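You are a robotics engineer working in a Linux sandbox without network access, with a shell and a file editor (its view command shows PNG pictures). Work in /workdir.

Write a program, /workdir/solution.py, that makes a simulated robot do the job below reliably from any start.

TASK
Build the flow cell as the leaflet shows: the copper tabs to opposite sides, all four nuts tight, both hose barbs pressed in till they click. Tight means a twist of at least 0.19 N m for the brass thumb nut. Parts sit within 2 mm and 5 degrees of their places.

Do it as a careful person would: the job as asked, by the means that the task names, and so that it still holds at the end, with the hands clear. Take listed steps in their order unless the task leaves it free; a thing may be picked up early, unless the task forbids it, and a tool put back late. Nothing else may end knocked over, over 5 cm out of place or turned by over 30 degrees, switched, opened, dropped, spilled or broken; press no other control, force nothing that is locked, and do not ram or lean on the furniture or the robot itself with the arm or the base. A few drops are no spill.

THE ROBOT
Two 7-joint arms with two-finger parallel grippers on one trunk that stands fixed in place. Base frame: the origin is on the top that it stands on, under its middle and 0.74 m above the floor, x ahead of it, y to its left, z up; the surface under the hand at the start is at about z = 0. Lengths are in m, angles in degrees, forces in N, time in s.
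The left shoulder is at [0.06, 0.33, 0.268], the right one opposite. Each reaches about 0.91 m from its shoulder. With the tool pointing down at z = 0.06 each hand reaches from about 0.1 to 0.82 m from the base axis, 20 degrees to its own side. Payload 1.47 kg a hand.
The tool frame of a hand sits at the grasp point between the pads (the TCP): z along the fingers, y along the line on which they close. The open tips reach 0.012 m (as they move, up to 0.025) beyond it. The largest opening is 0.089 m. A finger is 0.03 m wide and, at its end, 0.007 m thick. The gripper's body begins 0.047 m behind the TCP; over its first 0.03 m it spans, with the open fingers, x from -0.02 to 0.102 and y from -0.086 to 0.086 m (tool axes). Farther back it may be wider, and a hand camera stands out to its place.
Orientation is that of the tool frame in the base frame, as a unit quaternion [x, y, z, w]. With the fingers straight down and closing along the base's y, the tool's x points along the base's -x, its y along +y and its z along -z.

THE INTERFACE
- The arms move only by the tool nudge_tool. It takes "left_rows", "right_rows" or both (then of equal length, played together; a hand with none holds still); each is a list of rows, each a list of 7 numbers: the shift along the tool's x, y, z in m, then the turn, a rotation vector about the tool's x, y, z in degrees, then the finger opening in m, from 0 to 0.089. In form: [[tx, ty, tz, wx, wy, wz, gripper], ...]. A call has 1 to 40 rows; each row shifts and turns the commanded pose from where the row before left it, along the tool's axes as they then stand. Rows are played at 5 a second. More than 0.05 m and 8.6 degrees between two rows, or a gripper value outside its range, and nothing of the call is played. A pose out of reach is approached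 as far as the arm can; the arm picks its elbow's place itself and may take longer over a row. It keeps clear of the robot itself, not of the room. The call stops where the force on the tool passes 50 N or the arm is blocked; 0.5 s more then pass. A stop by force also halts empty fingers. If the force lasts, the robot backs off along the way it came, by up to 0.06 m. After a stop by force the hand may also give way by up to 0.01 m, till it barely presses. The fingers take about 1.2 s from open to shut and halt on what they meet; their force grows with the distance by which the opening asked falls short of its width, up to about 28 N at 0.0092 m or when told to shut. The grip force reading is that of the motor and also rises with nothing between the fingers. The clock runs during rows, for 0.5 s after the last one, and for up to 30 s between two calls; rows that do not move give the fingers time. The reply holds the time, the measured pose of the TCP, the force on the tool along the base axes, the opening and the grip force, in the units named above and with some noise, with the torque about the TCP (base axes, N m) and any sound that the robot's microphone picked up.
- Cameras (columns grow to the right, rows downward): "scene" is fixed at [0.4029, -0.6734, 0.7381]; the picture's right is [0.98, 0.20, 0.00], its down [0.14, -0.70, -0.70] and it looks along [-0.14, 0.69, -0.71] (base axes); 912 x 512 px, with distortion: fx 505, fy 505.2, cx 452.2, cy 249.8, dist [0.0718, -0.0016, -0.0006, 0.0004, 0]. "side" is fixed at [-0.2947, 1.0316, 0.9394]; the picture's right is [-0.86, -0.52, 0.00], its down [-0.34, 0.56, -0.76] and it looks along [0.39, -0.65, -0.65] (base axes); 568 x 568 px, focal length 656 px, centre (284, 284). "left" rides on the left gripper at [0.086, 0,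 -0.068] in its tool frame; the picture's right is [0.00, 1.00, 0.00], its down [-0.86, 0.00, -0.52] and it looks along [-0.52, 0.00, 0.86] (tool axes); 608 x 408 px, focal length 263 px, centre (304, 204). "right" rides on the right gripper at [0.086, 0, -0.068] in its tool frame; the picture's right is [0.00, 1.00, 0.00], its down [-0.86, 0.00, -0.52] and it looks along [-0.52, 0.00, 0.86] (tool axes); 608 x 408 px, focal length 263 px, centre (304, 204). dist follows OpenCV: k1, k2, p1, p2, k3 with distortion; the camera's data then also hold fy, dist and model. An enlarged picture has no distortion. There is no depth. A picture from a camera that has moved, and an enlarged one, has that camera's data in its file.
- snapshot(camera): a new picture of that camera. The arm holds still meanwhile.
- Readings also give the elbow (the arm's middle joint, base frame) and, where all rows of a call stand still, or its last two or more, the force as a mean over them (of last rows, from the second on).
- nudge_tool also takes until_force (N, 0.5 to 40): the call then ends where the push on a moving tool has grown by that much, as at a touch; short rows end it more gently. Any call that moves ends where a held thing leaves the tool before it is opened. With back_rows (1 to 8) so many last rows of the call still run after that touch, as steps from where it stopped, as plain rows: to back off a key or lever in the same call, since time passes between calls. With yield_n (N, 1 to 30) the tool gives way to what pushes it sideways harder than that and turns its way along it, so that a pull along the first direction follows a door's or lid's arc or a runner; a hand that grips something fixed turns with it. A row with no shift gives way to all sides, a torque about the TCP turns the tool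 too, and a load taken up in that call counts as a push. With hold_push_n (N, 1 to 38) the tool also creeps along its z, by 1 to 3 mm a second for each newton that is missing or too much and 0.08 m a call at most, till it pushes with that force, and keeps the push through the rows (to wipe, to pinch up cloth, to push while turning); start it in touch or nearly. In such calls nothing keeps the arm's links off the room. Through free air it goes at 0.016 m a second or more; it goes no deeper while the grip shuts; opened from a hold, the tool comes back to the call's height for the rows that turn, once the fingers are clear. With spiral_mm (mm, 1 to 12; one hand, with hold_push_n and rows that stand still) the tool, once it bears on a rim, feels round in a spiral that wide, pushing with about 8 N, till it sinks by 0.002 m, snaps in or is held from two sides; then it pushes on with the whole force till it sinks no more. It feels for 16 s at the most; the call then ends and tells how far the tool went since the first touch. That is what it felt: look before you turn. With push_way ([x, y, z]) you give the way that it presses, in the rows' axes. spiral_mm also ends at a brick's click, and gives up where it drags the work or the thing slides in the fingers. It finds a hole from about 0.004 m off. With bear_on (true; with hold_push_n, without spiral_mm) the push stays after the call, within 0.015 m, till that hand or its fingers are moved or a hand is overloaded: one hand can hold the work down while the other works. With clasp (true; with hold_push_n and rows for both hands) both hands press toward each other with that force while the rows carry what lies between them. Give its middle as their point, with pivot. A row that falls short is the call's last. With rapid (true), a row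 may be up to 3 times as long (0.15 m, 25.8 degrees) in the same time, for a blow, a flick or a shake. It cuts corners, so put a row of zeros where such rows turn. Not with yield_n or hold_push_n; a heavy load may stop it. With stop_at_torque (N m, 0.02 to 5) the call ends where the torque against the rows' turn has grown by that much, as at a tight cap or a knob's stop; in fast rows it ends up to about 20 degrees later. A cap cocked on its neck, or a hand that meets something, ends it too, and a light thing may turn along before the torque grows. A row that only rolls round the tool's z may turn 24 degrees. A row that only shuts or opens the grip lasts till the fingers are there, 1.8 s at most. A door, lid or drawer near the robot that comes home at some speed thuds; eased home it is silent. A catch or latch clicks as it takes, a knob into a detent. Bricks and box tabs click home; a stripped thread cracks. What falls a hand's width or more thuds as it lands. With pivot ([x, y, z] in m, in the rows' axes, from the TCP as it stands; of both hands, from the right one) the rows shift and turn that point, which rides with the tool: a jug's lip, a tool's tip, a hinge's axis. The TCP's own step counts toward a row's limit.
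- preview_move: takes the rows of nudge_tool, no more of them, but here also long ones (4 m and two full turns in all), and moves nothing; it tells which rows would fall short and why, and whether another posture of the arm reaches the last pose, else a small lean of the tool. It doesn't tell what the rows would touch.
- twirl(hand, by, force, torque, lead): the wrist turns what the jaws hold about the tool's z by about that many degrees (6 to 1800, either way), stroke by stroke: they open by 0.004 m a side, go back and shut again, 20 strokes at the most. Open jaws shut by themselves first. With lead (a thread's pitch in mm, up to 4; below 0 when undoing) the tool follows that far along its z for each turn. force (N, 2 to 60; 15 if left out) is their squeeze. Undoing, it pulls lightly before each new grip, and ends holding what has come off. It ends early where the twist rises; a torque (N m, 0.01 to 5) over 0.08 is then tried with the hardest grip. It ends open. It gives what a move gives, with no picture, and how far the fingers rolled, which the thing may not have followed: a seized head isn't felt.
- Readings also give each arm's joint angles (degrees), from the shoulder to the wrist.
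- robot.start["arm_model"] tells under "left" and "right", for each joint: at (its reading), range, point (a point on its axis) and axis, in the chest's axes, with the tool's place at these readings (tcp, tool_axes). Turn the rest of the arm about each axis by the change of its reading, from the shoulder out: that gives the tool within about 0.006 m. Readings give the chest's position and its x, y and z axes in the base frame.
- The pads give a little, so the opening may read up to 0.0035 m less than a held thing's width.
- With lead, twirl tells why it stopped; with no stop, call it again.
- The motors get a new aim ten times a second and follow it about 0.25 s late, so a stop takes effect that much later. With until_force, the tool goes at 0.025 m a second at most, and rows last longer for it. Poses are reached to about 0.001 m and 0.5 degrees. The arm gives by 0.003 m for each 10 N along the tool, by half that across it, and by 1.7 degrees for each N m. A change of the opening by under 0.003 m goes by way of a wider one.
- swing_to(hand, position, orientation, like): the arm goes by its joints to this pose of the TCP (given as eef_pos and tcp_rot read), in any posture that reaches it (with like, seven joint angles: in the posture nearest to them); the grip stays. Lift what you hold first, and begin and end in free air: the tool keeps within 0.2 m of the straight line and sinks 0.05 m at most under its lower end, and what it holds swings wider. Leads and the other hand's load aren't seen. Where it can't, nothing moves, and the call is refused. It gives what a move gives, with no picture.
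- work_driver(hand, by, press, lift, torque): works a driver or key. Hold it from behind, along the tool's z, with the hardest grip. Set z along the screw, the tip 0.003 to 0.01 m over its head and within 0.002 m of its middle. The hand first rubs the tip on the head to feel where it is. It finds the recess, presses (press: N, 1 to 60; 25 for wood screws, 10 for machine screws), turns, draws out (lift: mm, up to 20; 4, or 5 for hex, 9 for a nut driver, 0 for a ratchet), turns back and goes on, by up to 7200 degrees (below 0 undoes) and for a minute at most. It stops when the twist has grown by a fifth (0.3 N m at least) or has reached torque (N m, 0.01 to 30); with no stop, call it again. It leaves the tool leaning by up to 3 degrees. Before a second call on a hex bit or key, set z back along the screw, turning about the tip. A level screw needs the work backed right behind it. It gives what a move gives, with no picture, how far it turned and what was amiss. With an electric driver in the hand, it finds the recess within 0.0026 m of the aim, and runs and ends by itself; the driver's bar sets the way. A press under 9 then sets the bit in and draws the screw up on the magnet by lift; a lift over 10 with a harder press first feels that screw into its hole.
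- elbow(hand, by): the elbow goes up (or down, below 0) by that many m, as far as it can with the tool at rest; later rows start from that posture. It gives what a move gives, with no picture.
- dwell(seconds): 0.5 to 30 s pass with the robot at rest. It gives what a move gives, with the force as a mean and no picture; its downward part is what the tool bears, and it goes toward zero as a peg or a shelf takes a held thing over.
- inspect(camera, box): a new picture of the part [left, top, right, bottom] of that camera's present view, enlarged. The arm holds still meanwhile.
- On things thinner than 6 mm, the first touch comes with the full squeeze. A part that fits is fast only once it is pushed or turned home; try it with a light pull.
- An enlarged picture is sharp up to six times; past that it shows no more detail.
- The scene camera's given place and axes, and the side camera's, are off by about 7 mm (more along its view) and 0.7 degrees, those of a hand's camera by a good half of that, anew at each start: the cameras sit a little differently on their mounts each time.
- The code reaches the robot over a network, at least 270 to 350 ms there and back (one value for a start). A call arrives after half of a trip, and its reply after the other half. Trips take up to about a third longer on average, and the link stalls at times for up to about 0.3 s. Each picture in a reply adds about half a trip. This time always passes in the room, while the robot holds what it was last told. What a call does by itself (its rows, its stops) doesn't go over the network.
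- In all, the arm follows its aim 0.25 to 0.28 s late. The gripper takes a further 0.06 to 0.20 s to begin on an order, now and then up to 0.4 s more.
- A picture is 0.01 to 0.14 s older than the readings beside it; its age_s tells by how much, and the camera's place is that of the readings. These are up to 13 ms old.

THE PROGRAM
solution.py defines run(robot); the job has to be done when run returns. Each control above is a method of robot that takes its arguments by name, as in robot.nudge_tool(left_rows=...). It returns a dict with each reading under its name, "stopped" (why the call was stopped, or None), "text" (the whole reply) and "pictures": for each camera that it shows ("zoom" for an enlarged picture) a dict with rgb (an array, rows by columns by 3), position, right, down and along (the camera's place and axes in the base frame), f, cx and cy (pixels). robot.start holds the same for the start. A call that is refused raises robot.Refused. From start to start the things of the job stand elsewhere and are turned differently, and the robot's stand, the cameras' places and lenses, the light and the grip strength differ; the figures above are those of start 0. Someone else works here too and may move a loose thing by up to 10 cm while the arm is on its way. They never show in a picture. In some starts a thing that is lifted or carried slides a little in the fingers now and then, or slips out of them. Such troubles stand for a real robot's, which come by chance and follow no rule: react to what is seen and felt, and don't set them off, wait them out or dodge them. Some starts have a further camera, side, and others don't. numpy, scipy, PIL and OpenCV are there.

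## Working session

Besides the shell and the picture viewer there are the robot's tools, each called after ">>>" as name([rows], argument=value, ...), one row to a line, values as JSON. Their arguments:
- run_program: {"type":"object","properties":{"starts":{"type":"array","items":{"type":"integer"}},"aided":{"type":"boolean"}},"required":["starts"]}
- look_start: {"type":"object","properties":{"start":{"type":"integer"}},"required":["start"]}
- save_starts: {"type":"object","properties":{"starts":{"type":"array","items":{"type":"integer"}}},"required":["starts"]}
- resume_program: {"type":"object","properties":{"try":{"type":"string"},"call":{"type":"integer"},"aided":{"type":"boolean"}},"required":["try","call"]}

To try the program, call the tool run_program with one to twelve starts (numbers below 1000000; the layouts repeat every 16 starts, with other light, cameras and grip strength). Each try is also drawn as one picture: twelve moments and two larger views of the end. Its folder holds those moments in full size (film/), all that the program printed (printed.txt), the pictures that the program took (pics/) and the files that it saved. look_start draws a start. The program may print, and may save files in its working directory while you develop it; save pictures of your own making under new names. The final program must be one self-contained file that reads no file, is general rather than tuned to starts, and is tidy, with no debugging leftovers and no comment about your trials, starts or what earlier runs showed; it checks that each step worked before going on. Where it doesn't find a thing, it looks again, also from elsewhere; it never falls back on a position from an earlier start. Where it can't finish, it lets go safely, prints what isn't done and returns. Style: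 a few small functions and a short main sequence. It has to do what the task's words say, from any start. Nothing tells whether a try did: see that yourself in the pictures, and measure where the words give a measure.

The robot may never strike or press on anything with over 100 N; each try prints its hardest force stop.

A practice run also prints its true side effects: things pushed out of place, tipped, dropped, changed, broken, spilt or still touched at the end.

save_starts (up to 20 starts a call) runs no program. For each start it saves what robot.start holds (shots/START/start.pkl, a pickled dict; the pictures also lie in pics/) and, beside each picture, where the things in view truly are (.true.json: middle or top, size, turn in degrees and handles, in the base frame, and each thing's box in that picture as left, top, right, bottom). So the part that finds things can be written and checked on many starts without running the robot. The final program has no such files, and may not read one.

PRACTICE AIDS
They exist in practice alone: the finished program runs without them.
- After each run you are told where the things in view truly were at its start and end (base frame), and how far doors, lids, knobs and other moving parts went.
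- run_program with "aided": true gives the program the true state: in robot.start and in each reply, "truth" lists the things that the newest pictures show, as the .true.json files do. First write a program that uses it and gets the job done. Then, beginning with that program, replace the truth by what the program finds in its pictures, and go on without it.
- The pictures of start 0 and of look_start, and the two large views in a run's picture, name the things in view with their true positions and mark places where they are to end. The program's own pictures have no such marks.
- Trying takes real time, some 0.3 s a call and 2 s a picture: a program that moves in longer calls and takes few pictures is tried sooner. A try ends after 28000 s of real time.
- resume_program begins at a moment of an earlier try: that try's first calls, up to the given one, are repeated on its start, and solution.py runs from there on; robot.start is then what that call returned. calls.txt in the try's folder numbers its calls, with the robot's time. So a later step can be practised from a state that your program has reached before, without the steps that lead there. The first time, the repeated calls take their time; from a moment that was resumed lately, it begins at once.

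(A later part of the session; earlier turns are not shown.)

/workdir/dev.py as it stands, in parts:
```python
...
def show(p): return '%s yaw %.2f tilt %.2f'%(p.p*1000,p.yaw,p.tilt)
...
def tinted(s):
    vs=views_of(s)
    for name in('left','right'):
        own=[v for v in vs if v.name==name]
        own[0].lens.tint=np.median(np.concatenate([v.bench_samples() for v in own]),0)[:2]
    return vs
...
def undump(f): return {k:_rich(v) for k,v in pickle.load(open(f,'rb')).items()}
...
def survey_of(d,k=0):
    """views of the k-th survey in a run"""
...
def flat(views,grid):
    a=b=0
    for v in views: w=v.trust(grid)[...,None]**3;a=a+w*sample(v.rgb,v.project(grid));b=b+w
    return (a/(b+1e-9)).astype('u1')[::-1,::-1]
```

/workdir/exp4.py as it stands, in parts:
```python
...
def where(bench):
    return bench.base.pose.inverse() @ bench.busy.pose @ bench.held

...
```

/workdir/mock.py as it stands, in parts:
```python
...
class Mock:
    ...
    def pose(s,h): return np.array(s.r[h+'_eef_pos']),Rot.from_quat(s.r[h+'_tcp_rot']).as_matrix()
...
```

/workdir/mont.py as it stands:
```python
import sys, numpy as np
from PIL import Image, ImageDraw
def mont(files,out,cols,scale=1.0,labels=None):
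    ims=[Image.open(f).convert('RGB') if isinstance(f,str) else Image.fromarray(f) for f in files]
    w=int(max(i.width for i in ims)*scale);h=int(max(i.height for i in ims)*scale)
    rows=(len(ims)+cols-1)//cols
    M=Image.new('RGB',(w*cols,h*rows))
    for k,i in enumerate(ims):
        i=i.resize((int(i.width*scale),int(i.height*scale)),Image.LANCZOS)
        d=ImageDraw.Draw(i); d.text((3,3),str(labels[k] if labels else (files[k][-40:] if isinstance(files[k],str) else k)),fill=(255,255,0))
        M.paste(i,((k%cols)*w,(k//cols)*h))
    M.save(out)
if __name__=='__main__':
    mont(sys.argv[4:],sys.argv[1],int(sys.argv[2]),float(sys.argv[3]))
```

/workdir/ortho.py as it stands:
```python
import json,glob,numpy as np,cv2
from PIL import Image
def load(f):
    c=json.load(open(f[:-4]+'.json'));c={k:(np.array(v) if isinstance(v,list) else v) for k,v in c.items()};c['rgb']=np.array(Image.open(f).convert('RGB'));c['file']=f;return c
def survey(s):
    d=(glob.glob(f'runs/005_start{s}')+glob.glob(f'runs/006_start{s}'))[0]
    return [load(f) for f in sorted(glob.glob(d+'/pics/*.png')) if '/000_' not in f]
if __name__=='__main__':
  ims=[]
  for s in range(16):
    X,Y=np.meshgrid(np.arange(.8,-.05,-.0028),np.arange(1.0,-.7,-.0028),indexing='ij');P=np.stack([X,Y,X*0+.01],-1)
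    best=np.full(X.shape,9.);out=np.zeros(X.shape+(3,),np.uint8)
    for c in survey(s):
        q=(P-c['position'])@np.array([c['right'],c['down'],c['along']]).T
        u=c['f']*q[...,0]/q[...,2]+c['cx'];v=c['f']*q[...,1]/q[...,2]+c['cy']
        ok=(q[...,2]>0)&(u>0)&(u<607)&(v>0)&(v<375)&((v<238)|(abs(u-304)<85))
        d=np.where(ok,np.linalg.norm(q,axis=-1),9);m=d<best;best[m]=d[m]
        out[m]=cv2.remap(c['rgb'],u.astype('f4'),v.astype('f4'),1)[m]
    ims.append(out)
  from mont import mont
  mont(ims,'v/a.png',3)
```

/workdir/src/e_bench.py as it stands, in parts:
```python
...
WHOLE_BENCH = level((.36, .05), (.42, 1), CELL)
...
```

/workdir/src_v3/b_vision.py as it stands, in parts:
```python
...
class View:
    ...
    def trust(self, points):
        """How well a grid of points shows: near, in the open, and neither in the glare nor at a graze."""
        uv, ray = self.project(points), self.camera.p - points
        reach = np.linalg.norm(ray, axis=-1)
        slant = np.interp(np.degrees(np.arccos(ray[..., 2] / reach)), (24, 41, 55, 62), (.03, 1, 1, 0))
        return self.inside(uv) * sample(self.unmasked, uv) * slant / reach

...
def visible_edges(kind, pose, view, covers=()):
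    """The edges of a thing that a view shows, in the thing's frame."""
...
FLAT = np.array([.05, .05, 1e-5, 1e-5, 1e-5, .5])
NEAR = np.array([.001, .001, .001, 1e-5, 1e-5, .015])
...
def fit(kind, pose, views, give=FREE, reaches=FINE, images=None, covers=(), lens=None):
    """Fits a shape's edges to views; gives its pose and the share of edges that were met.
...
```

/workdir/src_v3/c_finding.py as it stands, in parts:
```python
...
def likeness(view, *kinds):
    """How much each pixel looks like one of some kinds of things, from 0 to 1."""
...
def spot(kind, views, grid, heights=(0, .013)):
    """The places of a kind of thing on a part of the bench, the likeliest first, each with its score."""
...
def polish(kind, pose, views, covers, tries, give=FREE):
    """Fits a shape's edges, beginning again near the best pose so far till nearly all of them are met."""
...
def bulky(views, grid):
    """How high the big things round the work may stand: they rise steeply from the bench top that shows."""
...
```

```bash
cd /workdir && cat > t13.py <<'E'
from dev import *
import time,sys
BASE={0:(.31,.08),1:(.31,.28),2:(.31,.28),3:(.31,-.12),4:(.26,.08),5:(.31,.18),10:(.31,.18),6:(.26,-.02),7:(.31,-.02),11:(.31,-.02),8:(.31,.48),15:(.31,.48),9:(.26,.33),12:(.31,-.02),13:(.31,-.02),14:(.31,.38)}
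def verify(pose,views):
    near=sorted(views,key=lambda v:-v.trust(pose.p[None,None])[0,0])[:3]
    out=[]
    for v in near:
        p=fit('base',pose,[v],FLAT,(.012,.01,.008,.006,.005,.004),[likeness(v,'base')])[0]
        out.append(polish('base',p,[v],(),4,FLAT))
    return out
sets=[(s,lambda s=s:tinted(s)) for s in range(16)]+[(s,lambda s=s:survey_of(f'runs/025_start{s}')) for s in (17,21,22,23,24,25,26,28,29,30,31,4)]
for s,f in sets:
    try: vs=f()
    except Exception as e: print(s,'ERR',e);continue
    t=time.time()
    c=spot('base',vs,WHOLE_BENCH,(0,))
    print(s,'true',BASE[s%16],len(c))
    for sc,p in c[:7]:
        ok=np.linalg.norm(p.p[:2]-BASE[s%16])<.04
        print('   ','*' if ok else ' ','%.2f'%sc,show(p),[round(x[1],2) for x in verify(p,vs)])
    print('   t',time.time()-t,flush=True)
E
timeout 570 python3 t13.py
```

```text
0 true (0.31, 0.08) 27
    * 0.74 [310.   82.5   0. ] yaw 90.00 tilt 0.00 [np.float64(0.89), np.float64(0.85), np.float64(0.41)]
      0.45 [ 347.5 -682.5    0. ] yaw 96.00 tilt 0.00 [np.float64(0.29), np.float64(0.3), 0]
      0.37 [ 422.5 -270.     0. ] yaw 0.00 tilt 0.00 [np.float64(0.2), np.float64(0.11), np.float64(0.13)]
      0.33 [ 550. -855.    0.] yaw 96.00 tilt 0.00 [np.float64(0.21), 0, 0]
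      0.29 [ 232.5 -667.5    0. ] yaw 6.00 tilt 0.00 [np.float64(0.23), np.float64(0.19), 0]
      0.29 [ 365.  -807.5    0. ] yaw 96.00 tilt 0.00 [np.float64(0.18), 0, 0]
      0.28 [ 552.5 -682.5    0. ] yaw 90.00 tilt 0.00 [np.float64(0.28), np.float64(0.33), 0]
   t 8.043184280395508
1 true (0.31, 0.28) 29
    * 0.59 [310. 280.   0.] yaw 90.00 tilt 0.00 [np.float64(0.83), np.float64(0.71), np.float64(0.81)]
      0.59 [ 195.  1047.5    0. ] yaw 0.00 tilt 0.00 [np.float64(0.32), np.float64(0.38), np.float64(0.45)]
      0.40 [ 282.5 1022.5    0. ] yaw 90.00 tilt 0.00 [np.float64(0.26), np.float64(0.34), np.float64(0.4)]
      0.40 [ 545. -665.    0.] yaw 132.00 tilt 0.00 [np.float64(0.22), np.float64(0.17), 0]
      0.36 [ 345. -475.    0.] yaw 96.00 tilt 0.00 [np.float64(0.3), np.float64(0.27), np.float64(0.27)]
      0.34 [ -57.5 -732.5    0. ] yaw 96.00 tilt 0.00 [np.float64(0.04), 0, 0]
      0.32 [285. 870.   0.] yaw 90.00 tilt 0.00 [np.float64(0.15), np.float64(0.22), np.float64(0.37)]
   t 8.191812515258789
2 true (0.31, 0.28) 28
    * 0.61 [310. 280.   0.] yaw 90.00 tilt 0.00 [np.float64(0.91), np.float64(0.82), np.float64(0.7)]
      0.43 [ 287.5 1022.5    0. ] yaw 90.00 tilt 0.00 [np.float64(0.26), np.float64(0.3), np.float64(0.42)]
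      0.41 [ 190. 1045.    0.] yaw 0.00 tilt 0.00 [np.float64(0.39), np.float64(0.52), np.float64(0.55)]
      0.40 [ 350. -475.    0.] yaw 96.00 tilt 0.00 [np.float64(0.31), np.float64(0.25), np.float64(0.22)]
      0.38 [ 550. -655.    0.] yaw 126.00 tilt 0.00 [np.float64(0.15), np.float64(0.18), 0]
      0.32 [290. 875.   0.] yaw 90.00 tilt 0.00 [np.float64(0.18), np.float64(0.26), np.float64(0.38)]
      0.26 [290.  972.5   0. ] yaw 96.00 tilt 0.00 [np.float64(0.28), np.float64(0.29), np.float64(0.42)]
   t 8.060273885726929
3 true (0.31, -0.12) 18
      0.61 [ 545.  -857.5    0. ] yaw 96.00 tilt 0.00 [np.float64(0.26), 0, 0]
    * 0.57 [ 310. -120.    0.] yaw 90.00 tilt 0.00 [np.float64(0.86), np.float64(0.82), np.float64(0.78)]
      0.50 [ 542.5 -715.     0. ] yaw 78.00 tilt 0.00 [np.float64(0.26), np.float64(0.3), 0]
      0.49 [ 345.  -887.5    0. ] yaw 90.00 tilt 0.00 [np.float64(0.29), 0, 0]
      0.42 [ 235.  -882.5    0. ] yaw 0.00 tilt 0.00 [np.float64(0.22), 0, 0]
      0.37 [ 420.  -462.5    0. ] yaw 0.00 tilt 0.00 [np.float64(0.13), np.float64(0.11), np.float64(0.12)]
      0.24 [ 420. -255.    0.] yaw 0.00 tilt 0.00 [np.float64(0.14), np.float64(0.2), np.float64(0.25)]
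   t 7.476919412612915
4 true (0.26, 0.08) 31
    * 0.58 [257.5  82.5   0. ] yaw 90.00 tilt 0.00 [np.float64(0.71), np.float64(0.6), np.float64(0.59)]
      0.45 [ 292.5 -690.     0. ] yaw 96.00 tilt 0.00 [np.float64(0.35), np.float64(0.35), 0]
      0.40 [ 295.  -822.5    0. ] yaw 84.00 tilt 0.00 [np.float64(0.27), 0, 0]
      0.36 [377.5 -65.    0. ] yaw 0.00 tilt 0.00 [np.float64(0.12), np.float64(0.15), np.float64(0.18)]
      0.29 [ 377.5 -275.     0. ] yaw 0.00 tilt 0.00 [np.float64(0.17), np.float64(0.09), np.float64(0.1)]
      0.27 [ 525. -745.    0.] yaw 0.00 tilt 0.00 [np.float64(0.25), np.float64(0.31), 0]
      0.25 [205.  442.5   0. ] yaw 174.00 tilt 0.00 [np.float64(0.24), np.float64(0.21), np.float64(0.25)]
   t 8.158048629760742
5 true (0.31, 0.18) 34
      0.68 [ 195.  1047.5    0. ] yaw 0.00 tilt 0.00 [np.float64(0.33), np.float64(0.41), np.float64(0.52)]
    * 0.60 [310. 180.   0.] yaw 90.00 tilt 0.00 [np.float64(0.61), np.float64(0.82), np.float64(0.62)]
      0.42 [ 287.5 1022.5    0. ] yaw 90.00 tilt 0.00 [np.float64(0.31), np.float64(0.34), np.float64(0.42)]
      0.41 [ 352.5 -557.5    0. ] yaw 96.00 tilt 0.00 [np.float64(0.28), np.float64(0.29), np.float64(0.25)]
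      0.40 [ 550. -760.    0.] yaw 84.00 tilt 0.00 [np.float64(0.22), 0, 0]
      0.33 [287.5 907.5   0. ] yaw 90.00 tilt 0.00 [np.float64(0.28), np.float64(0.33), np.float64(0.4)]
      0.32 [290.  972.5   0. ] yaw 84.00 tilt 0.00 [np.float64(0.29), np.float64(0.36), np.float64(0.39)]
   t 7.830998420715332
6 true (0.26, -0.02) 26
      0.53 [ 287.5 -792.5    0. ] yaw 96.00 tilt 0.00 [np.float64(0.3), 0, 0]
    * 0.51 [260.  -22.5   0. ] yaw 90.00 tilt 0.00 [np.float64(0.66), np.float64(0.77), np.float64(0.51)]
      0.39 [ 557.5 -675.     0. ] yaw 30.00 tilt 0.00 [np.float64(0.3), np.float64(0.23), 0]
      0.36 [ 177.5 -770.     0. ] yaw 78.00 tilt 0.00 [np.float64(0.26), 0, 0]
      0.36 [ 645.  -567.5    0. ] yaw 6.00 tilt 0.00 [np.float64(0.15), np.float64(0.13), 0]
      0.33 [ 532.5 -875.     0. ] yaw 18.00 tilt 0.00 [np.float64(0.3), 0, 0]
      0.32 [ 350.  -357.5    0. ] yaw 0.00 tilt 0.00 [np.float64(0.11), np.float64(0.11), np.float64(0.2)]
   t 8.71697473526001
7 true (0.31, -0.02) 35
    * 0.65 [310. -20.   0.] yaw 90.00 tilt 0.00 [np.float64(0.77), np.float64(0.85), np.float64(0.81)]
      0.51 [ 352.5 -790.     0. ] yaw 96.00 tilt 0.00 [np.float64(0.31), 0, 0]
      0.47 [ 550. -785.    0.] yaw 96.00 tilt 0.00 [np.float64(0.3), 0, 0]
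      0.43 [ 237.5 -772.5    0. ] yaw 6.00 tilt 0.00 [np.float64(0.25), 0, 0]
      0.40 [ 720. -725.    0.] yaw 138.00 tilt 0.00 [np.float64(0.31), 0, 0]
      0.40 [ 625.  -657.5    0. ] yaw 150.00 tilt 0.00 [np.float64(0.26), 0, 0]
      0.36 [ 550.  -837.5    0. ] yaw 90.00 tilt 0.00 [np.float64(0.28), 0, 0]
   t 6.413421630859375
8 true (0.31, 0.48) 28
    * 0.54 [310.  482.5   0. ] yaw 90.00 tilt 0.00 [np.float64(0.78), np.float64(0.75), np.float64(0.83)]
      0.44 [ 197.5 1042.5    0. ] yaw 6.00 tilt 0.00 [np.float64(0.19), np.float64(0.2), np.float64(0.25)]
      0.39 [ 520. 1040.    0.] yaw 174.00 tilt 0.00 [np.float64(0.07), np.float64(0.11), np.float64(0.16)]
      0.31 [ 262.5 1047.5    0. ] yaw 0.00 tilt 0.00 [np.float64(0.19), np.float64(0.24), np.float64(0.25)]
      0.29 [425.  332.5   0. ] yaw 0.00 tilt 0.00 [np.float64(0.16), np.float64(0.24), np.float64(0.2)]
      0.29 [422.5 127.5   0. ] yaw 0.00 tilt 0.00 [np.float64(0.22), np.float64(0.21), np.float64(0.15)]
      0.28 [ 312.5 1045.     0. ] yaw 0.00 tilt 0.00 [np.float64(0.12), np.float64(0.2), np.float64(0.24)]
   t 7.29192852973938
9 true (0.26, 0.33) 27
    * 0.36 [260.  332.5   0. ] yaw 84.00 tilt 0.00 [np.float64(0.52), np.float64(0.63), np.float64(0.75)]
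      0.33 [ 687.5 -720.     0. ] yaw 120.00 tilt 0.00 [np.float64(0.24), 0, 0]
      0.31 [ 292.5 -412.5    0. ] yaw 96.00 tilt 0.00 [np.float64(0.42), np.float64(0.38), np.float64(0.32)]
      0.29 [ 295.  -527.5    0. ] yaw 84.00 tilt 0.00 [np.float64(0.29), np.float64(0.22), np.float64(0.35)]
      0.27 [237.5 910.    0. ] yaw 90.00 tilt 0.00 [np.float64(0.15), np.float64(0.2), np.float64(0.25)]
      0.27 [375.  167.5   0. ] yaw 0.00 tilt 0.00 [np.float64(0.18), np.float64(0.2), np.float64(0.16)]
      0.26 [375.  -32.5   0. ] yaw 0.00 tilt 0.00 [np.float64(0.08), np.float64(0.22), np.float64(0.09)]
   t 7.742464303970337
10 true (0.31, 0.18) 33
    * 0.55 [307.5 177.5   0. ] yaw 90.00 tilt 0.00 [np.float64(0.7), np.float64(0.53), np.float64(0.82)]
      0.41 [ 290.  1022.5    0. ] yaw 90.00 tilt 0.00 [np.float64(0.31), np.float64(0.41), np.float64(0.49)]
      0.40 [ 192.5 1047.5    0. ] yaw 0.00 tilt 0.00 [np.float64(0.32), np.float64(0.49), np.float64(0.43)]
      0.40 [ 352.5 -560.     0. ] yaw 96.00 tilt 0.00 [np.float64(0.24), np.float64(0.27), np.float64(0.21)]
      0.35 [ 547.5 -762.5    0. ] yaw 84.00 tilt 0.00 [np.float64(0.17), 0, 0]
      0.35 [ 422.5 -170.     0. ] yaw 12.00 tilt 0.00 [np.float64(0.15), np.float64(0.2), np.float64(0.14)]
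      0.35 [290.  917.5   0. ] yaw 96.00 tilt 0.00 [np.float64(0.27), np.float64(0.38), np.float64(0.4)]
   t 7.4265007972717285
11 true (0.31, -0.02) 32
      0.53 [ 730. -745.    0.] yaw 138.00 tilt 0.00 [np.float64(0.33), 0, 0]
      0.50 [ 550. -795.    0.] yaw 96.00 tilt 0.00 [np.float64(0.28), 0, 0]
      0.48 [ 352.5 -802.5    0. ] yaw 96.00 tilt 0.00 [np.float64(0.3), 0, 0]
      0.46 [ 550.  -847.5    0. ] yaw 96.00 tilt 0.00 [np.float64(0.28), 0, 0]
    * 0.44 [312.5 -20.    0. ] yaw 96.00 tilt 0.00 [np.float64(0.65), np.float64(0.88), np.float64(0.5)]
      0.43 [ 622.5 -665.     0. ] yaw 150.00 tilt 0.00 [np.float64(0.32), 0, 0]
      0.42 [ 685.  -707.5    0. ] yaw 144.00 tilt 0.00 [np.float64(0.34), 0, 0]
   t 6.577373027801514
12 true (0.31, -0.02) 31
    * 0.55 [310.  -12.5   0. ] yaw 90.00 tilt 0.00 [np.float64(0.28), np.float64(0.78), np.float64(0.76)]
      0.53 [ 337.5 -785.     0. ] yaw 0.00 tilt 0.00 [np.float64(0.32), 0, 0]
      0.46 [ 737.5 -747.5    0. ] yaw 132.00 tilt 0.00 [np.float64(0.3), 0, 0]
      0.45 [ 627.5 -665.     0. ] yaw 150.00 tilt 0.00 [np.float64(0.3), 0, 0]
      0.44 [ 555.  -792.5    0. ] yaw 96.00 tilt 0.00 [np.float64(0.3), 0, 0]
      0.42 [ 237.5 -785.     0. ] yaw 6.00 tilt 0.00 [np.float64(0.23), 0, 0]
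      0.41 [ 692.5 -707.5    0. ] yaw 144.00 tilt 0.00 [np.float64(0.34), 0, 0]
   t 6.300893068313599
13 true (0.31, -0.02) 32
    * 0.60 [310.  -12.5   0. ] yaw 90.00 tilt 0.00 [np.float64(0.73), np.float64(0.86), np.float64(0.8)]
      0.56 [ 725.  -742.5    0. ] yaw 138.00 tilt 0.00 [np.float64(0.33), 0, 0]
      0.54 [ 545. -790.    0.] yaw 96.00 tilt 0.00 [np.float64(0.29), 0, 0]
      0.51 [ 350. -795.    0.] yaw 96.00 tilt 0.00 [np.float64(0.38), 0, 0]
      0.44 [ 547.5 -840.     0. ] yaw 96.00 tilt 0.00 [np.float64(0.28), 0, 0]
      0.44 [ 615.  -662.5    0. ] yaw 150.00 tilt 0.00 [np.float64(0.33), 0, 0]
      0.43 [ 685. -710.    0.] yaw 138.00 tilt 0.00 [np.float64(0.33), 0, 0]
   t 6.316224813461304
14 true (0.31, 0.38) 35
    * 0.57 [310. 380.   0.] yaw 96.00 tilt 0.00 [np.float64(0.74), np.float64(0.88), np.float64(0.85)]
      0.52 [ -60.  -727.5    0. ] yaw 84.00 tilt 0.00 [np.float64(0.04), 0, 0]
      0.45 [ -60. -675.    0.] yaw 90.00 tilt 0.00 [np.float64(0.05), 0, 0]
      0.40 [ -60.  -622.5    0. ] yaw 90.00 tilt 0.00 [np.float64(0.05), 0, 0]
      0.34 [ -60. -570.    0.] yaw 90.00 tilt 0.00 [np.float64(0.1), np.float64(0.09), 0]
      0.33 [ 350.  -382.5    0. ] yaw 96.00 tilt 0.00 [np.float64(0.25), np.float64(0.22), np.float64(0.3)]
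      0.32 [412.5  17.5   0. ] yaw 174.00 tilt 0.00 [np.float64(0.12), np.float64(0.2), np.float64(0.14)]
   t 6.7715253829956055
15 true (0.31, 0.48) 39
      0.67 [ 195.  1047.5    0. ] yaw 0.00 tilt 0.00 [np.float64(0.15), np.float64(0.22), np.float64(0.35)]
      0.66 [ 520.  1047.5    0. ] yaw 0.00 tilt 0.00 [np.float64(0.12), np.float64(0.1), np.float64(0.18)]
    * 0.58 [310. 475.   0.] yaw 90.00 tilt 0.00 [np.float64(0.8), np.float64(0.74), np.float64(0.8)]
      0.50 [ -60.  -742.5    0. ] yaw 90.00 tilt 0.00 [np.float64(0.06), 0, 0]
      0.45 [ 272.5 1047.5    0. ] yaw 0.00 tilt 0.00 [np.float64(0.18), np.float64(0.21), np.float64(0.29)]
      0.45 [ -60. -645.    0.] yaw 90.00 tilt 0.00 [np.float64(0.04), 0, 0]
      0.42 [ 467.5 1047.5    0. ] yaw 0.00 tilt 0.00 [np.float64(0.15), np.float64(0.2), np.float64(0.25)]
   t 7.2981133460998535
17 true (0.31, 0.28) 24
    * 0.64 [310.  282.5   0. ] yaw 90.00 tilt 0.00 [np.float64(0.88), np.float64(0.78), np.float64(0.62)]
      0.38 [ 355. -470.    0.] yaw 96.00 tilt 0.00 [np.float64(0.29), np.float64(0.34), np.float64(0.22)]
      0.38 [ 192.5 1042.5    0. ] yaw 0.00 tilt 0.00 [np.float64(0.32), np.float64(0.33), np.float64(0.44)]
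      0.37 [ 282.5 1022.5    0. ] yaw 90.00 tilt 0.00 [np.float64(0.27), np.float64(0.27), np.float64(0.35)]
      0.36 [ 555. -660.    0.] yaw 132.00 tilt 0.00 [np.float64(0.22), np.float64(0.2), 0]
      0.33 [285. 875.   0.] yaw 90.00 tilt 0.00 [np.float64(0.15), np.float64(0.22), np.float64(0.34)]
      0.25 [ -60.  -742.5    0. ] yaw 90.00 tilt 0.00 [np.float64(0.04), 0, 0]
   t 7.678128480911255
21 true (0.31, 0.18) 30
      0.65 [ 192.5 1047.5    0. ] yaw 0.00 tilt 0.00 [np.float64(0.3), np.float64(0.43), np.float64(0.46)]
    * 0.63 [307.5 180.    0. ] yaw 90.00 tilt 0.00 [np.float64(0.78), np.float64(0.78), np.float64(0.72)]
      0.45 [ 282.5 1022.5    0. ] yaw 90.00 tilt 0.00 [np.float64(0.29), np.float64(0.34), np.float64(0.4)]
      0.38 [ 355.  -562.5    0. ] yaw 96.00 tilt 0.00 [np.float64(0.28), np.float64(0.27), np.float64(0.18)]
      0.35 [ 415. -175.    0.] yaw 174.00 tilt 0.00 [np.float64(0.13), np.float64(0.18), np.float64(0.15)]
      0.34 [447.5  27.5   0. ] yaw 174.00 tilt 0.00 [np.float64(0.17), np.float64(0.23), np.float64(0.19)]
      0.33 [282.5 910.    0. ] yaw 90.00 tilt 0.00 [np.float64(0.26), np.float64(0.29), np.float64(0.4)]
   t 8.30759048461914
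22 true (0.26, -0.02) 29
      0.49 [ 292.5 -787.5    0. ] yaw 96.00 tilt 0.00 [np.float64(0.32), 0, 0]
    * 0.45 [257.5 -20.    0. ] yaw 84.00 tilt 0.00 [np.float64(0.76), np.float64(0.78), np.float64(0.81)]
      0.45 [ 177.5 -767.5    0. ] yaw 84.00 tilt 0.00 [np.float64(0.2), 0, 0]
      0.42 [ 567.5 -677.5    0. ] yaw 24.00 tilt 0.00 [np.float64(0.3), np.float64(0.21), 0]
      0.37 [ 640. -565.    0.] yaw 12.00 tilt 0.00 [np.float64(0.17), np.float64(0.13), 0]
      0.36 [ 502.5 -610.     0. ] yaw 138.00 tilt 0.00 [np.float64(0.19), np.float64(0.21), 0]
      0.35 [ 352.5 -357.5    0. ] yaw 0.00 tilt 0.00 [np.float64(0.11), np.float64(0.12), np.float64(0.19)]
   t 7.325852632522583
23 true (0.31, -0.02) 36
    * 0.61 [307.5 -17.5   0. ] yaw 90.00 tilt 0.00 [np.float64(0.76), np.float64(0.79), np.float64(0.76)]
      0.53 [ 550.  -797.5    0. ] yaw 96.00 tilt 0.00 [np.float64(0.25), 0, 0]
      0.50 [ 730.  -742.5    0. ] yaw 138.00 tilt 0.00 [np.float64(0.27), 0, 0]
      0.48 [ 425.  -372.5    0. ] yaw 6.00 tilt 0.00 [np.float64(0.12), np.float64(0.11), np.float64(0.2)]
      0.47 [ 552.5 -847.5    0. ] yaw 96.00 tilt 0.00 [np.float64(0.23), 0, 0]
      0.47 [ 350. -795.    0.] yaw 96.00 tilt 0.00 [np.float64(0.28), 0, 0]
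      0.45 [ 622.5 -662.5    0. ] yaw 150.00 tilt 0.00 [np.float64(0.27), 0, 0]
   t 6.739297866821289
24 true (0.31, 0.48) 31
      0.64 [ 195.  1047.5    0. ] yaw 0.00 tilt 0.00 [np.float64(0.26), np.float64(0.24), np.float64(0.5)]
      0.59 [ 522.5 1047.5    0. ] yaw 6.00 tilt 0.00 [np.float64(0.11), np.float64(0.09), np.float64(0.21)]
      0.47 [ 275.  1047.5    0. ] yaw 0.00 tilt 0.00 [np.float64(0.21), np.float64(0.27), np.float64(0.43)]
      0.42 [ 462.5 1047.5    0. ] yaw 0.00 tilt 0.00 [np.float64(0.17), np.float64(0.21), np.float64(0.31)]
    * 0.41 [310. 480.   0.] yaw 90.00 tilt 0.00 [np.float64(0.89), np.float64(0.85), np.float64(0.88)]
      0.34 [ 350.  -272.5    0. ] yaw 90.00 tilt 0.00 [np.float64(0.29), np.float64(0.32), np.float64(0.3)]
      0.34 [ 325.  1047.5    0. ] yaw 0.00 tilt 0.00 [np.float64(0.16), np.float64(0.18), np.float64(0.35)]
   t 7.449934482574463
25 true (0.26, 0.33) 24
    * 0.45 [255. 330.   0.] yaw 90.00 tilt 0.00 [np.float64(0.86), np.float64(0.6), np.float64(0.81)]
      0.37 [ 682.5 -720.     0. ] yaw 114.00 tilt 0.00 [np.float64(0.23), 0, 0]
      0.36 [ 295.  -532.5    0. ] yaw 84.00 tilt 0.00 [np.float64(0.28), np.float64(0.23), np.float64(0.31)]
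      0.34 [242.5 925.    0. ] yaw 96.00 tilt 0.00 [np.float64(0.23), np.float64(0.26), np.float64(0.32)]
      0.33 [ 295.  -417.5    0. ] yaw 90.00 tilt 0.00 [np.float64(0.36), np.float64(0.38), np.float64(0.34)]
      0.32 [ 775.  -742.5    0. ] yaw 114.00 tilt 0.00 [np.float64(0.31), 0, 0]
      0.30 [377.5 -32.5   0. ] yaw 0.00 tilt 0.00 [np.float64(0.13), np.float64(0.22), np.float64(0.13)]
   t 7.702382326126099
26 true (0.31, 0.18) 25
    * 0.64 [310.  187.5   0. ] yaw 90.00 tilt 0.00 [np.float64(0.8), np.float64(0.55), np.float64(0.7)]
      0.42 [ 552.5 -770.     0. ] yaw 84.00 tilt 0.00 [np.float64(0.18), 0, 0]
      0.37 [ 350.  -562.5    0. ] yaw 96.00 tilt 0.00 [np.float64(0.28), np.float64(0.35), np.float64(0.26)]
      0.37 [ 287.5 1000.     0. ] yaw 84.00 tilt 0.00 [np.float64(0.33), np.float64(0.4), np.float64(0.42)]
      0.30 [ 355.  -687.5    0. ] yaw 90.00 tilt 0.00 [np.float64(0.23), np.float64(0.25), 0]
      0.29 [287.5 900.    0. ] yaw 96.00 tilt 0.00 [np.float64(0.3), np.float64(0.36), np.float64(0.43)]
      0.28 [290. 950.   0.] yaw 96.00 tilt 0.00 [np.float64(0.29), np.float64(0.39), np.float64(0.39)]
   t 7.048640251159668
28 true (0.31, -0.02) 32
      0.59 [ 547.5 -777.5    0. ] yaw 96.00 tilt 0.00 [np.float64(0.26), 0, 0]
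    * 0.55 [310.  -22.5   0. ] yaw 90.00 tilt 0.00 [np.float64(0.82), np.float64(0.77), np.float64(0.84)]
      0.47 [ 712.5 -725.     0. ] yaw 138.00 tilt 0.00 [np.float64(0.24), 0, 0]
      0.46 [ 550.  -827.5    0. ] yaw 90.00 tilt 0.00 [np.float64(0.27), 0, 0]
      0.42 [ 347.5 -787.5    0. ] yaw 96.00 tilt 0.00 [np.float64(0.29), 0, 0]
      0.40 [ 615.  -657.5    0. ] yaw 150.00 tilt 0.00 [np.float64(0.29), 0, 0]
      0.37 [ 422.5 -370.     0. ] yaw 0.00 tilt 0.00 [np.float64(0.13), np.float64(0.15), np.float64(0.16)]
   t 6.803730010986328
29 true (0.31, -0.02) 33
    * 0.61 [310.  -22.5   0. ] yaw 90.00 tilt 0.00 [np.float64(0.81), np.float64(0.78), np.float64(0.75)]
      0.48 [ 347.5 -782.5    0. ] yaw 96.00 tilt 0.00 [np.float64(0.29), 0, 0]
      0.46 [ 547.5 -775.     0. ] yaw 96.00 tilt 0.00 [np.float64(0.26), 0, 0]
      0.44 [ 707.5 -720.     0. ] yaw 138.00 tilt 0.00 [np.float64(0.31), 0, 0]
      0.39 [ 237.5 -765.     0. ] yaw 6.00 tilt 0.00 [np.float64(0.24), 0, 0]
      0.35 [ 550. -825.    0.] yaw 90.00 tilt 0.00 [np.float64(0.27), 0, 0]
      0.33 [ 615.  -667.5    0. ] yaw 36.00 tilt 0.00 [np.float64(0.29), 0, 0]
   t 6.6914918422698975
30 true (0.31, 0.38) 35
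    * 0.53 [310.  382.5   0. ] yaw 90.00 tilt 0.00 [np.float64(0.74), np.float64(0.83), np.float64(0.92)]
      0.52 [ -60. -735.    0.] yaw 84.00 tilt 0.00 [np.float64(0.04), 0, 0]
      0.41 [ -60.  -682.5    0. ] yaw 90.00 tilt 0.00 [np.float64(0.06), 0, 0]
      0.39 [ -60. -630.    0.] yaw 90.00 tilt 0.00 [np.float64(0.04), 0, 0]
      0.32 [410.   17.5   0. ] yaw 174.00 tilt 0.00 [np.float64(0.14), np.float64(0.21), np.float64(0.18)]
      0.31 [ 355. -385.    0.] yaw 96.00 tilt 0.00 [np.float64(0.29), np.float64(0.3), np.float64(0.21)]
      0.30 [180. 975.   0.] yaw 90.00 tilt 0.00 [np.float64(0.18), np.float64(0.22), np.float64(0.32)]
   t 6.701244831085205
31 true (0.31, 0.48) 19
      0.64 [ 195.  1047.5    0. ] yaw 0.00 tilt 0.00 [np.float64(0.18), np.float64(0.52), np.float64(0.35)]
      0.57 [ 517.5 1047.5    0. ] yaw 0.00 tilt 0.00 [np.float64(0.13), np.float64(0.14), np.float64(0.1)]
    * 0.55 [307.5 475.    0. ] yaw 90.00 tilt 0.00 [np.float64(0.61), np.float64(0.8), np.float64(0.57)]
      0.45 [ 260.  1047.5    0. ] yaw 0.00 tilt 0.00 [np.float64(0.18), np.float64(0.26), np.float64(0.4)]
      0.39 [ 352.5 -272.5    0. ] yaw 90.00 tilt 0.00 [np.float64(0.3), np.float64(0.25), np.float64(0.32)]
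      0.35 [ 452.5 1047.5    0. ] yaw 0.00 tilt 0.00 [np.float64(0.17), np.float64(0.22), np.float64(0.3)]
      0.24 [ 310.  1047.5    0. ] yaw 0.00 tilt 0.00 [np.float64(0.17), np.float64(0.19), np.float64(0.26)]
   t 7.4558634757995605
4 true (0.26, 0.08) 31
    * 0.61 [257.5  82.5   0. ] yaw 90.00 tilt 0.00 [np.float64(0.68), np.float64(0.49), np.float64(0.37)]
      0.44 [ 292.5 -690.     0. ] yaw 96.00 tilt 0.00 [np.float64(0.34), np.float64(0.29), 0]
      0.39 [ 297.5 -822.5    0. ] yaw 84.00 tilt 0.00 [np.float64(0.29), 0, 0]
      0.34 [377.5 -65.    0. ] yaw 0.00 tilt 0.00 [np.float64(0.13), np.float64(0.16), np.float64(0.18)]
      0.29 [ 377.5 -275.     0. ] yaw 0.00 tilt 0.00 [np.float64(0.16), np.float64(0.09), np.float64(0.1)]
      0.27 [ 527.5 -742.5    0. ] yaw 0.00 tilt 0.00 [np.float64(0.23), np.float64(0.31), 0]
      0.26 [205.  442.5   0. ] yaw 174.00 tilt 0.00 [np.float64(0.25), np.float64(0.23), np.float64(0.25)]
   t 7.708177089691162
```

```bash
cd /workdir && cat > t14.py <<'E'
from dev import *
import sys
rows=[]
for s in map(int,sys.argv[1:]):
    vs=tinted(s) if s<16 else survey_of(f'runs/025_start{s}')
    im=flat(vs,WHOLE_BENCH);h=bulky(vs,WHOLE_BENCH)[::-1,::-1]
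    col=cv2.applyColorMap(np.uint8(h/.28*255),cv2.COLORMAP_JET)[...,::-1]
    rows.append(np.hstack([im,np.where(h[...,None]>0,col//2+im//2,im)]))
cv2.imwrite('v/a.png',np.vstack(rows)[...,::-1])
E
python3 t14.py 31 22 0 9
```

```text
(no output)
```

View /workdir/v/a.png

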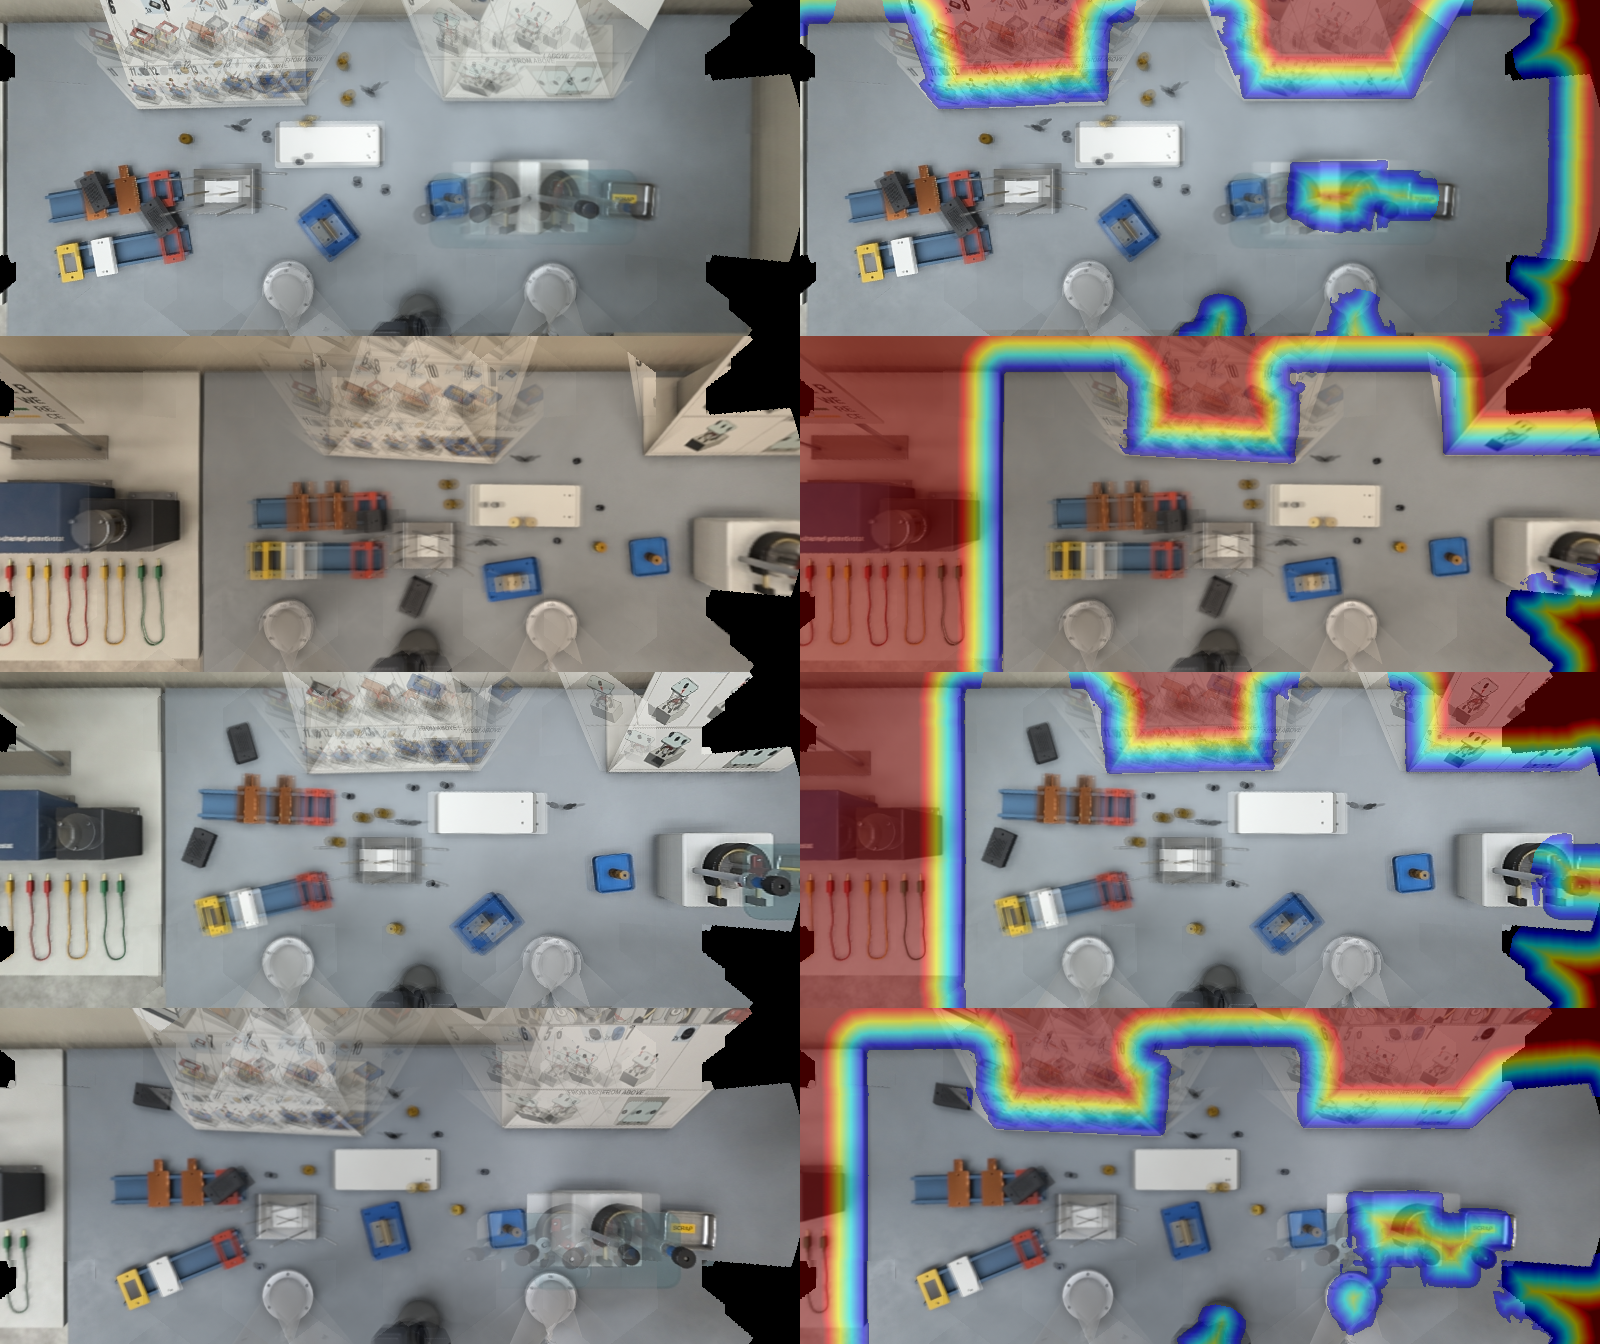

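View /workdir/start0/pics/000_scene.png

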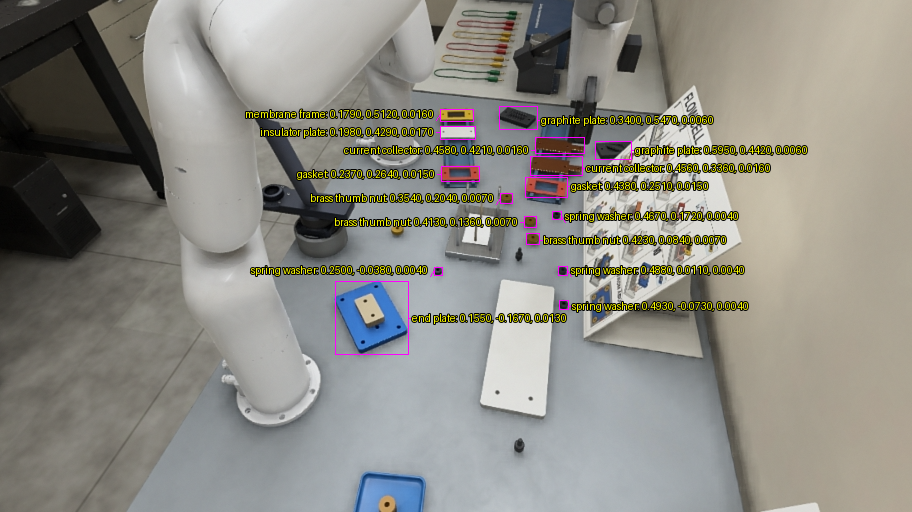

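```bash
cd /workdir && cat > t15.py <<'E'
from dev import *
for f in sorted(glob.glob('runs/025_start*/d*_cell.pkl')):
    raw=pickle.load(open(f,'rb'))
    if raw['kind'] not in('end plate','insulator') : continue
    d=undump(f);cov=[(p,s) for p,s in d['covers']]
    e=visible_edges('base',d['base'],d['view'],cov)
    p,s=polish('base',d['base'],[d['view']],cov,8,NEAR)
    print(f[9:30],d['kind'],d['held'],len(e[0]),'%.2f'%s,(p.p-d['base'].p)*1e3,'%.2f'%(p.yaw-d['base'].yaw))
E
python3 t15.py
```

```text
start17/d0548_cell.pk insulator True 486 0.72 [-0.09 -0.3  -0.5 ] -0.08
start17/d0550_cell.pk insulator True 448 0.82 [ 0.06  0.26 -0.31] 0.12
start17/d0557_cell.pk insulator False 629 0.84 [-0.58 -0.18 -0.85] -0.10
start17/d0579_cell.pk end plate True 250 0.50 [-0.09 -0.3  -0.42] 0.55
start17/d0581_cell.pk end plate True 184 0.56 [-0.16  0.14 -0.42] 0.05
start22/d0498_cell.pk insulator True 397 0.71 [ 0.05 -0.75 -0.46] -0.13
start22/d0500_cell.pk insulator True 397 0.84 [0.08 0.05 0.11] 0.25
start22/d0507_cell.pk insulator False 534 0.89 [-0.49  0.6  -0.61] -0.24
start22/d0527_cell.pk end plate True 3 0.33 [-1.26 -0.07 -0.03] -1.03
start22/d0529_cell.pk end plate True 0 0.00 [0. 0. 0.] 0.00
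start22/d0572_cell.pk end plate True 365 0.56 [-0.89  0.1  -0.41] 0.07
start22/d0574_cell.pk end plate True 276 0.66 [ 0.21  0.01 -0.97] -0.10
start23/d0424_cell.pk insulator True 495 0.68 [-0.02 -0.4  -0.31] -0.03
start23/d0426_cell.pk insulator True 439 0.81 [-0.03  0.11 -0.06] -0.04
start23/d0433_cell.pk insulator False 644 0.81 [ 0.22 -0.57 -0.4 ] -0.04
start23/d0455_cell.pk end plate True 285 0.49 [-0.03  0.12  0.28] 0.17
start23/d0457_cell.pk end plate True 205 0.59 [ 0.22 -0.22 -0.14] 0.01
start25/d0398_cell.pk insulator True 483 0.75 [-0.15 -0.19 -0.87] -0.11
start25/d0400_cell.pk insulator True 402 0.88 [ 0.08  0.02 -0.89] 0.06
start25/d0407_cell.pk insulator False 615 0.89 [-0.23 -0.34 -1.31] 0.06
start25/d0461_cell.pk end plate True 10 0.10 [-0.03  0.01  0.  ] -0.01
start25/d0500_cell.pk end plate True 306 0.53 [-0.63 -0.56 -0.95] -0.35
start25/d0502_cell.pk end plate True 207 0.63 [ 0.38 -0.25 -0.84] 0.29
start26/d0492_cell.pk insulator True 390 0.74 [-0.06 -0.44 -0.89] 0.21
start26/d0494_cell.pk insulator True 414 0.73 [ 0.14 -0.24 -0.05] -0.20
start26/d0501_cell.pk insulator False 528 0.89 [ 0.23  0.39 -0.89] 0.06
start26/d0523_cell.pk end plate True 285 0.56 [-1.43  0.56  2.87] -1.35
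start26/d0525_cell.pk end plate True 200 0.56 [-1.06 -0.85 -0.82] 0.10
start29/d0468_cell.pk insulator True 397 0.73 [-0.16 -0.08 -0.62] 0.13
start29/d0470_cell.pk insulator True 450 0.74 [-0.15  0.11 -0.29] -0.05
start29/d0477_cell.pk insulator False 527 0.89 [ 0.51 -0.44 -0.72] -0.08
start29/d0497_cell.pk end plate True 288 0.61 [-0.03 -0.12 -0.78] -0.12
start29/d0499_cell.pk end plate True 208 0.57 [-0.09  0.08 -0.41] 0.04
start31/d0475_cell.pk insulator True 494 0.70 [ 0.37  0.21 -0.78] 0.15
start31/d0477_cell.pk insulator True 448 0.75 [-0.37 -0.26 -0.26] -0.17
start31/d0484_cell.pk insulator False 632 0.79 [-0.21 -0.34 -0.79] 0.01
start31/d0504_cell.pk end plate True 97 0.53 [-0.03  0.49  1.02] 0.16
start31/d0506_cell.pk end plate True 41 0.98 [ 0.13 -0.11 -0.12] -0.11
start4/d0430_cell.pkl insulator True 387 0.73 [-0.07 -0.73 -0.71] 0.03
start4/d0432_cell.pkl insulator True 406 0.77 [-0.17  0.3  -0.5 ] 0.25
start4/d0439_cell.pkl insulator False 526 0.86 [-0.01 -0.27 -0.75] -0.42
start4/d0462_cell.pkl end plate True 273 0.53 [-0.38  0.51 -0.24] 0.10
start4/d0464_cell.pkl end plate True 210 0.60 [-0.03 -0.29 -0.53] 0.00
```

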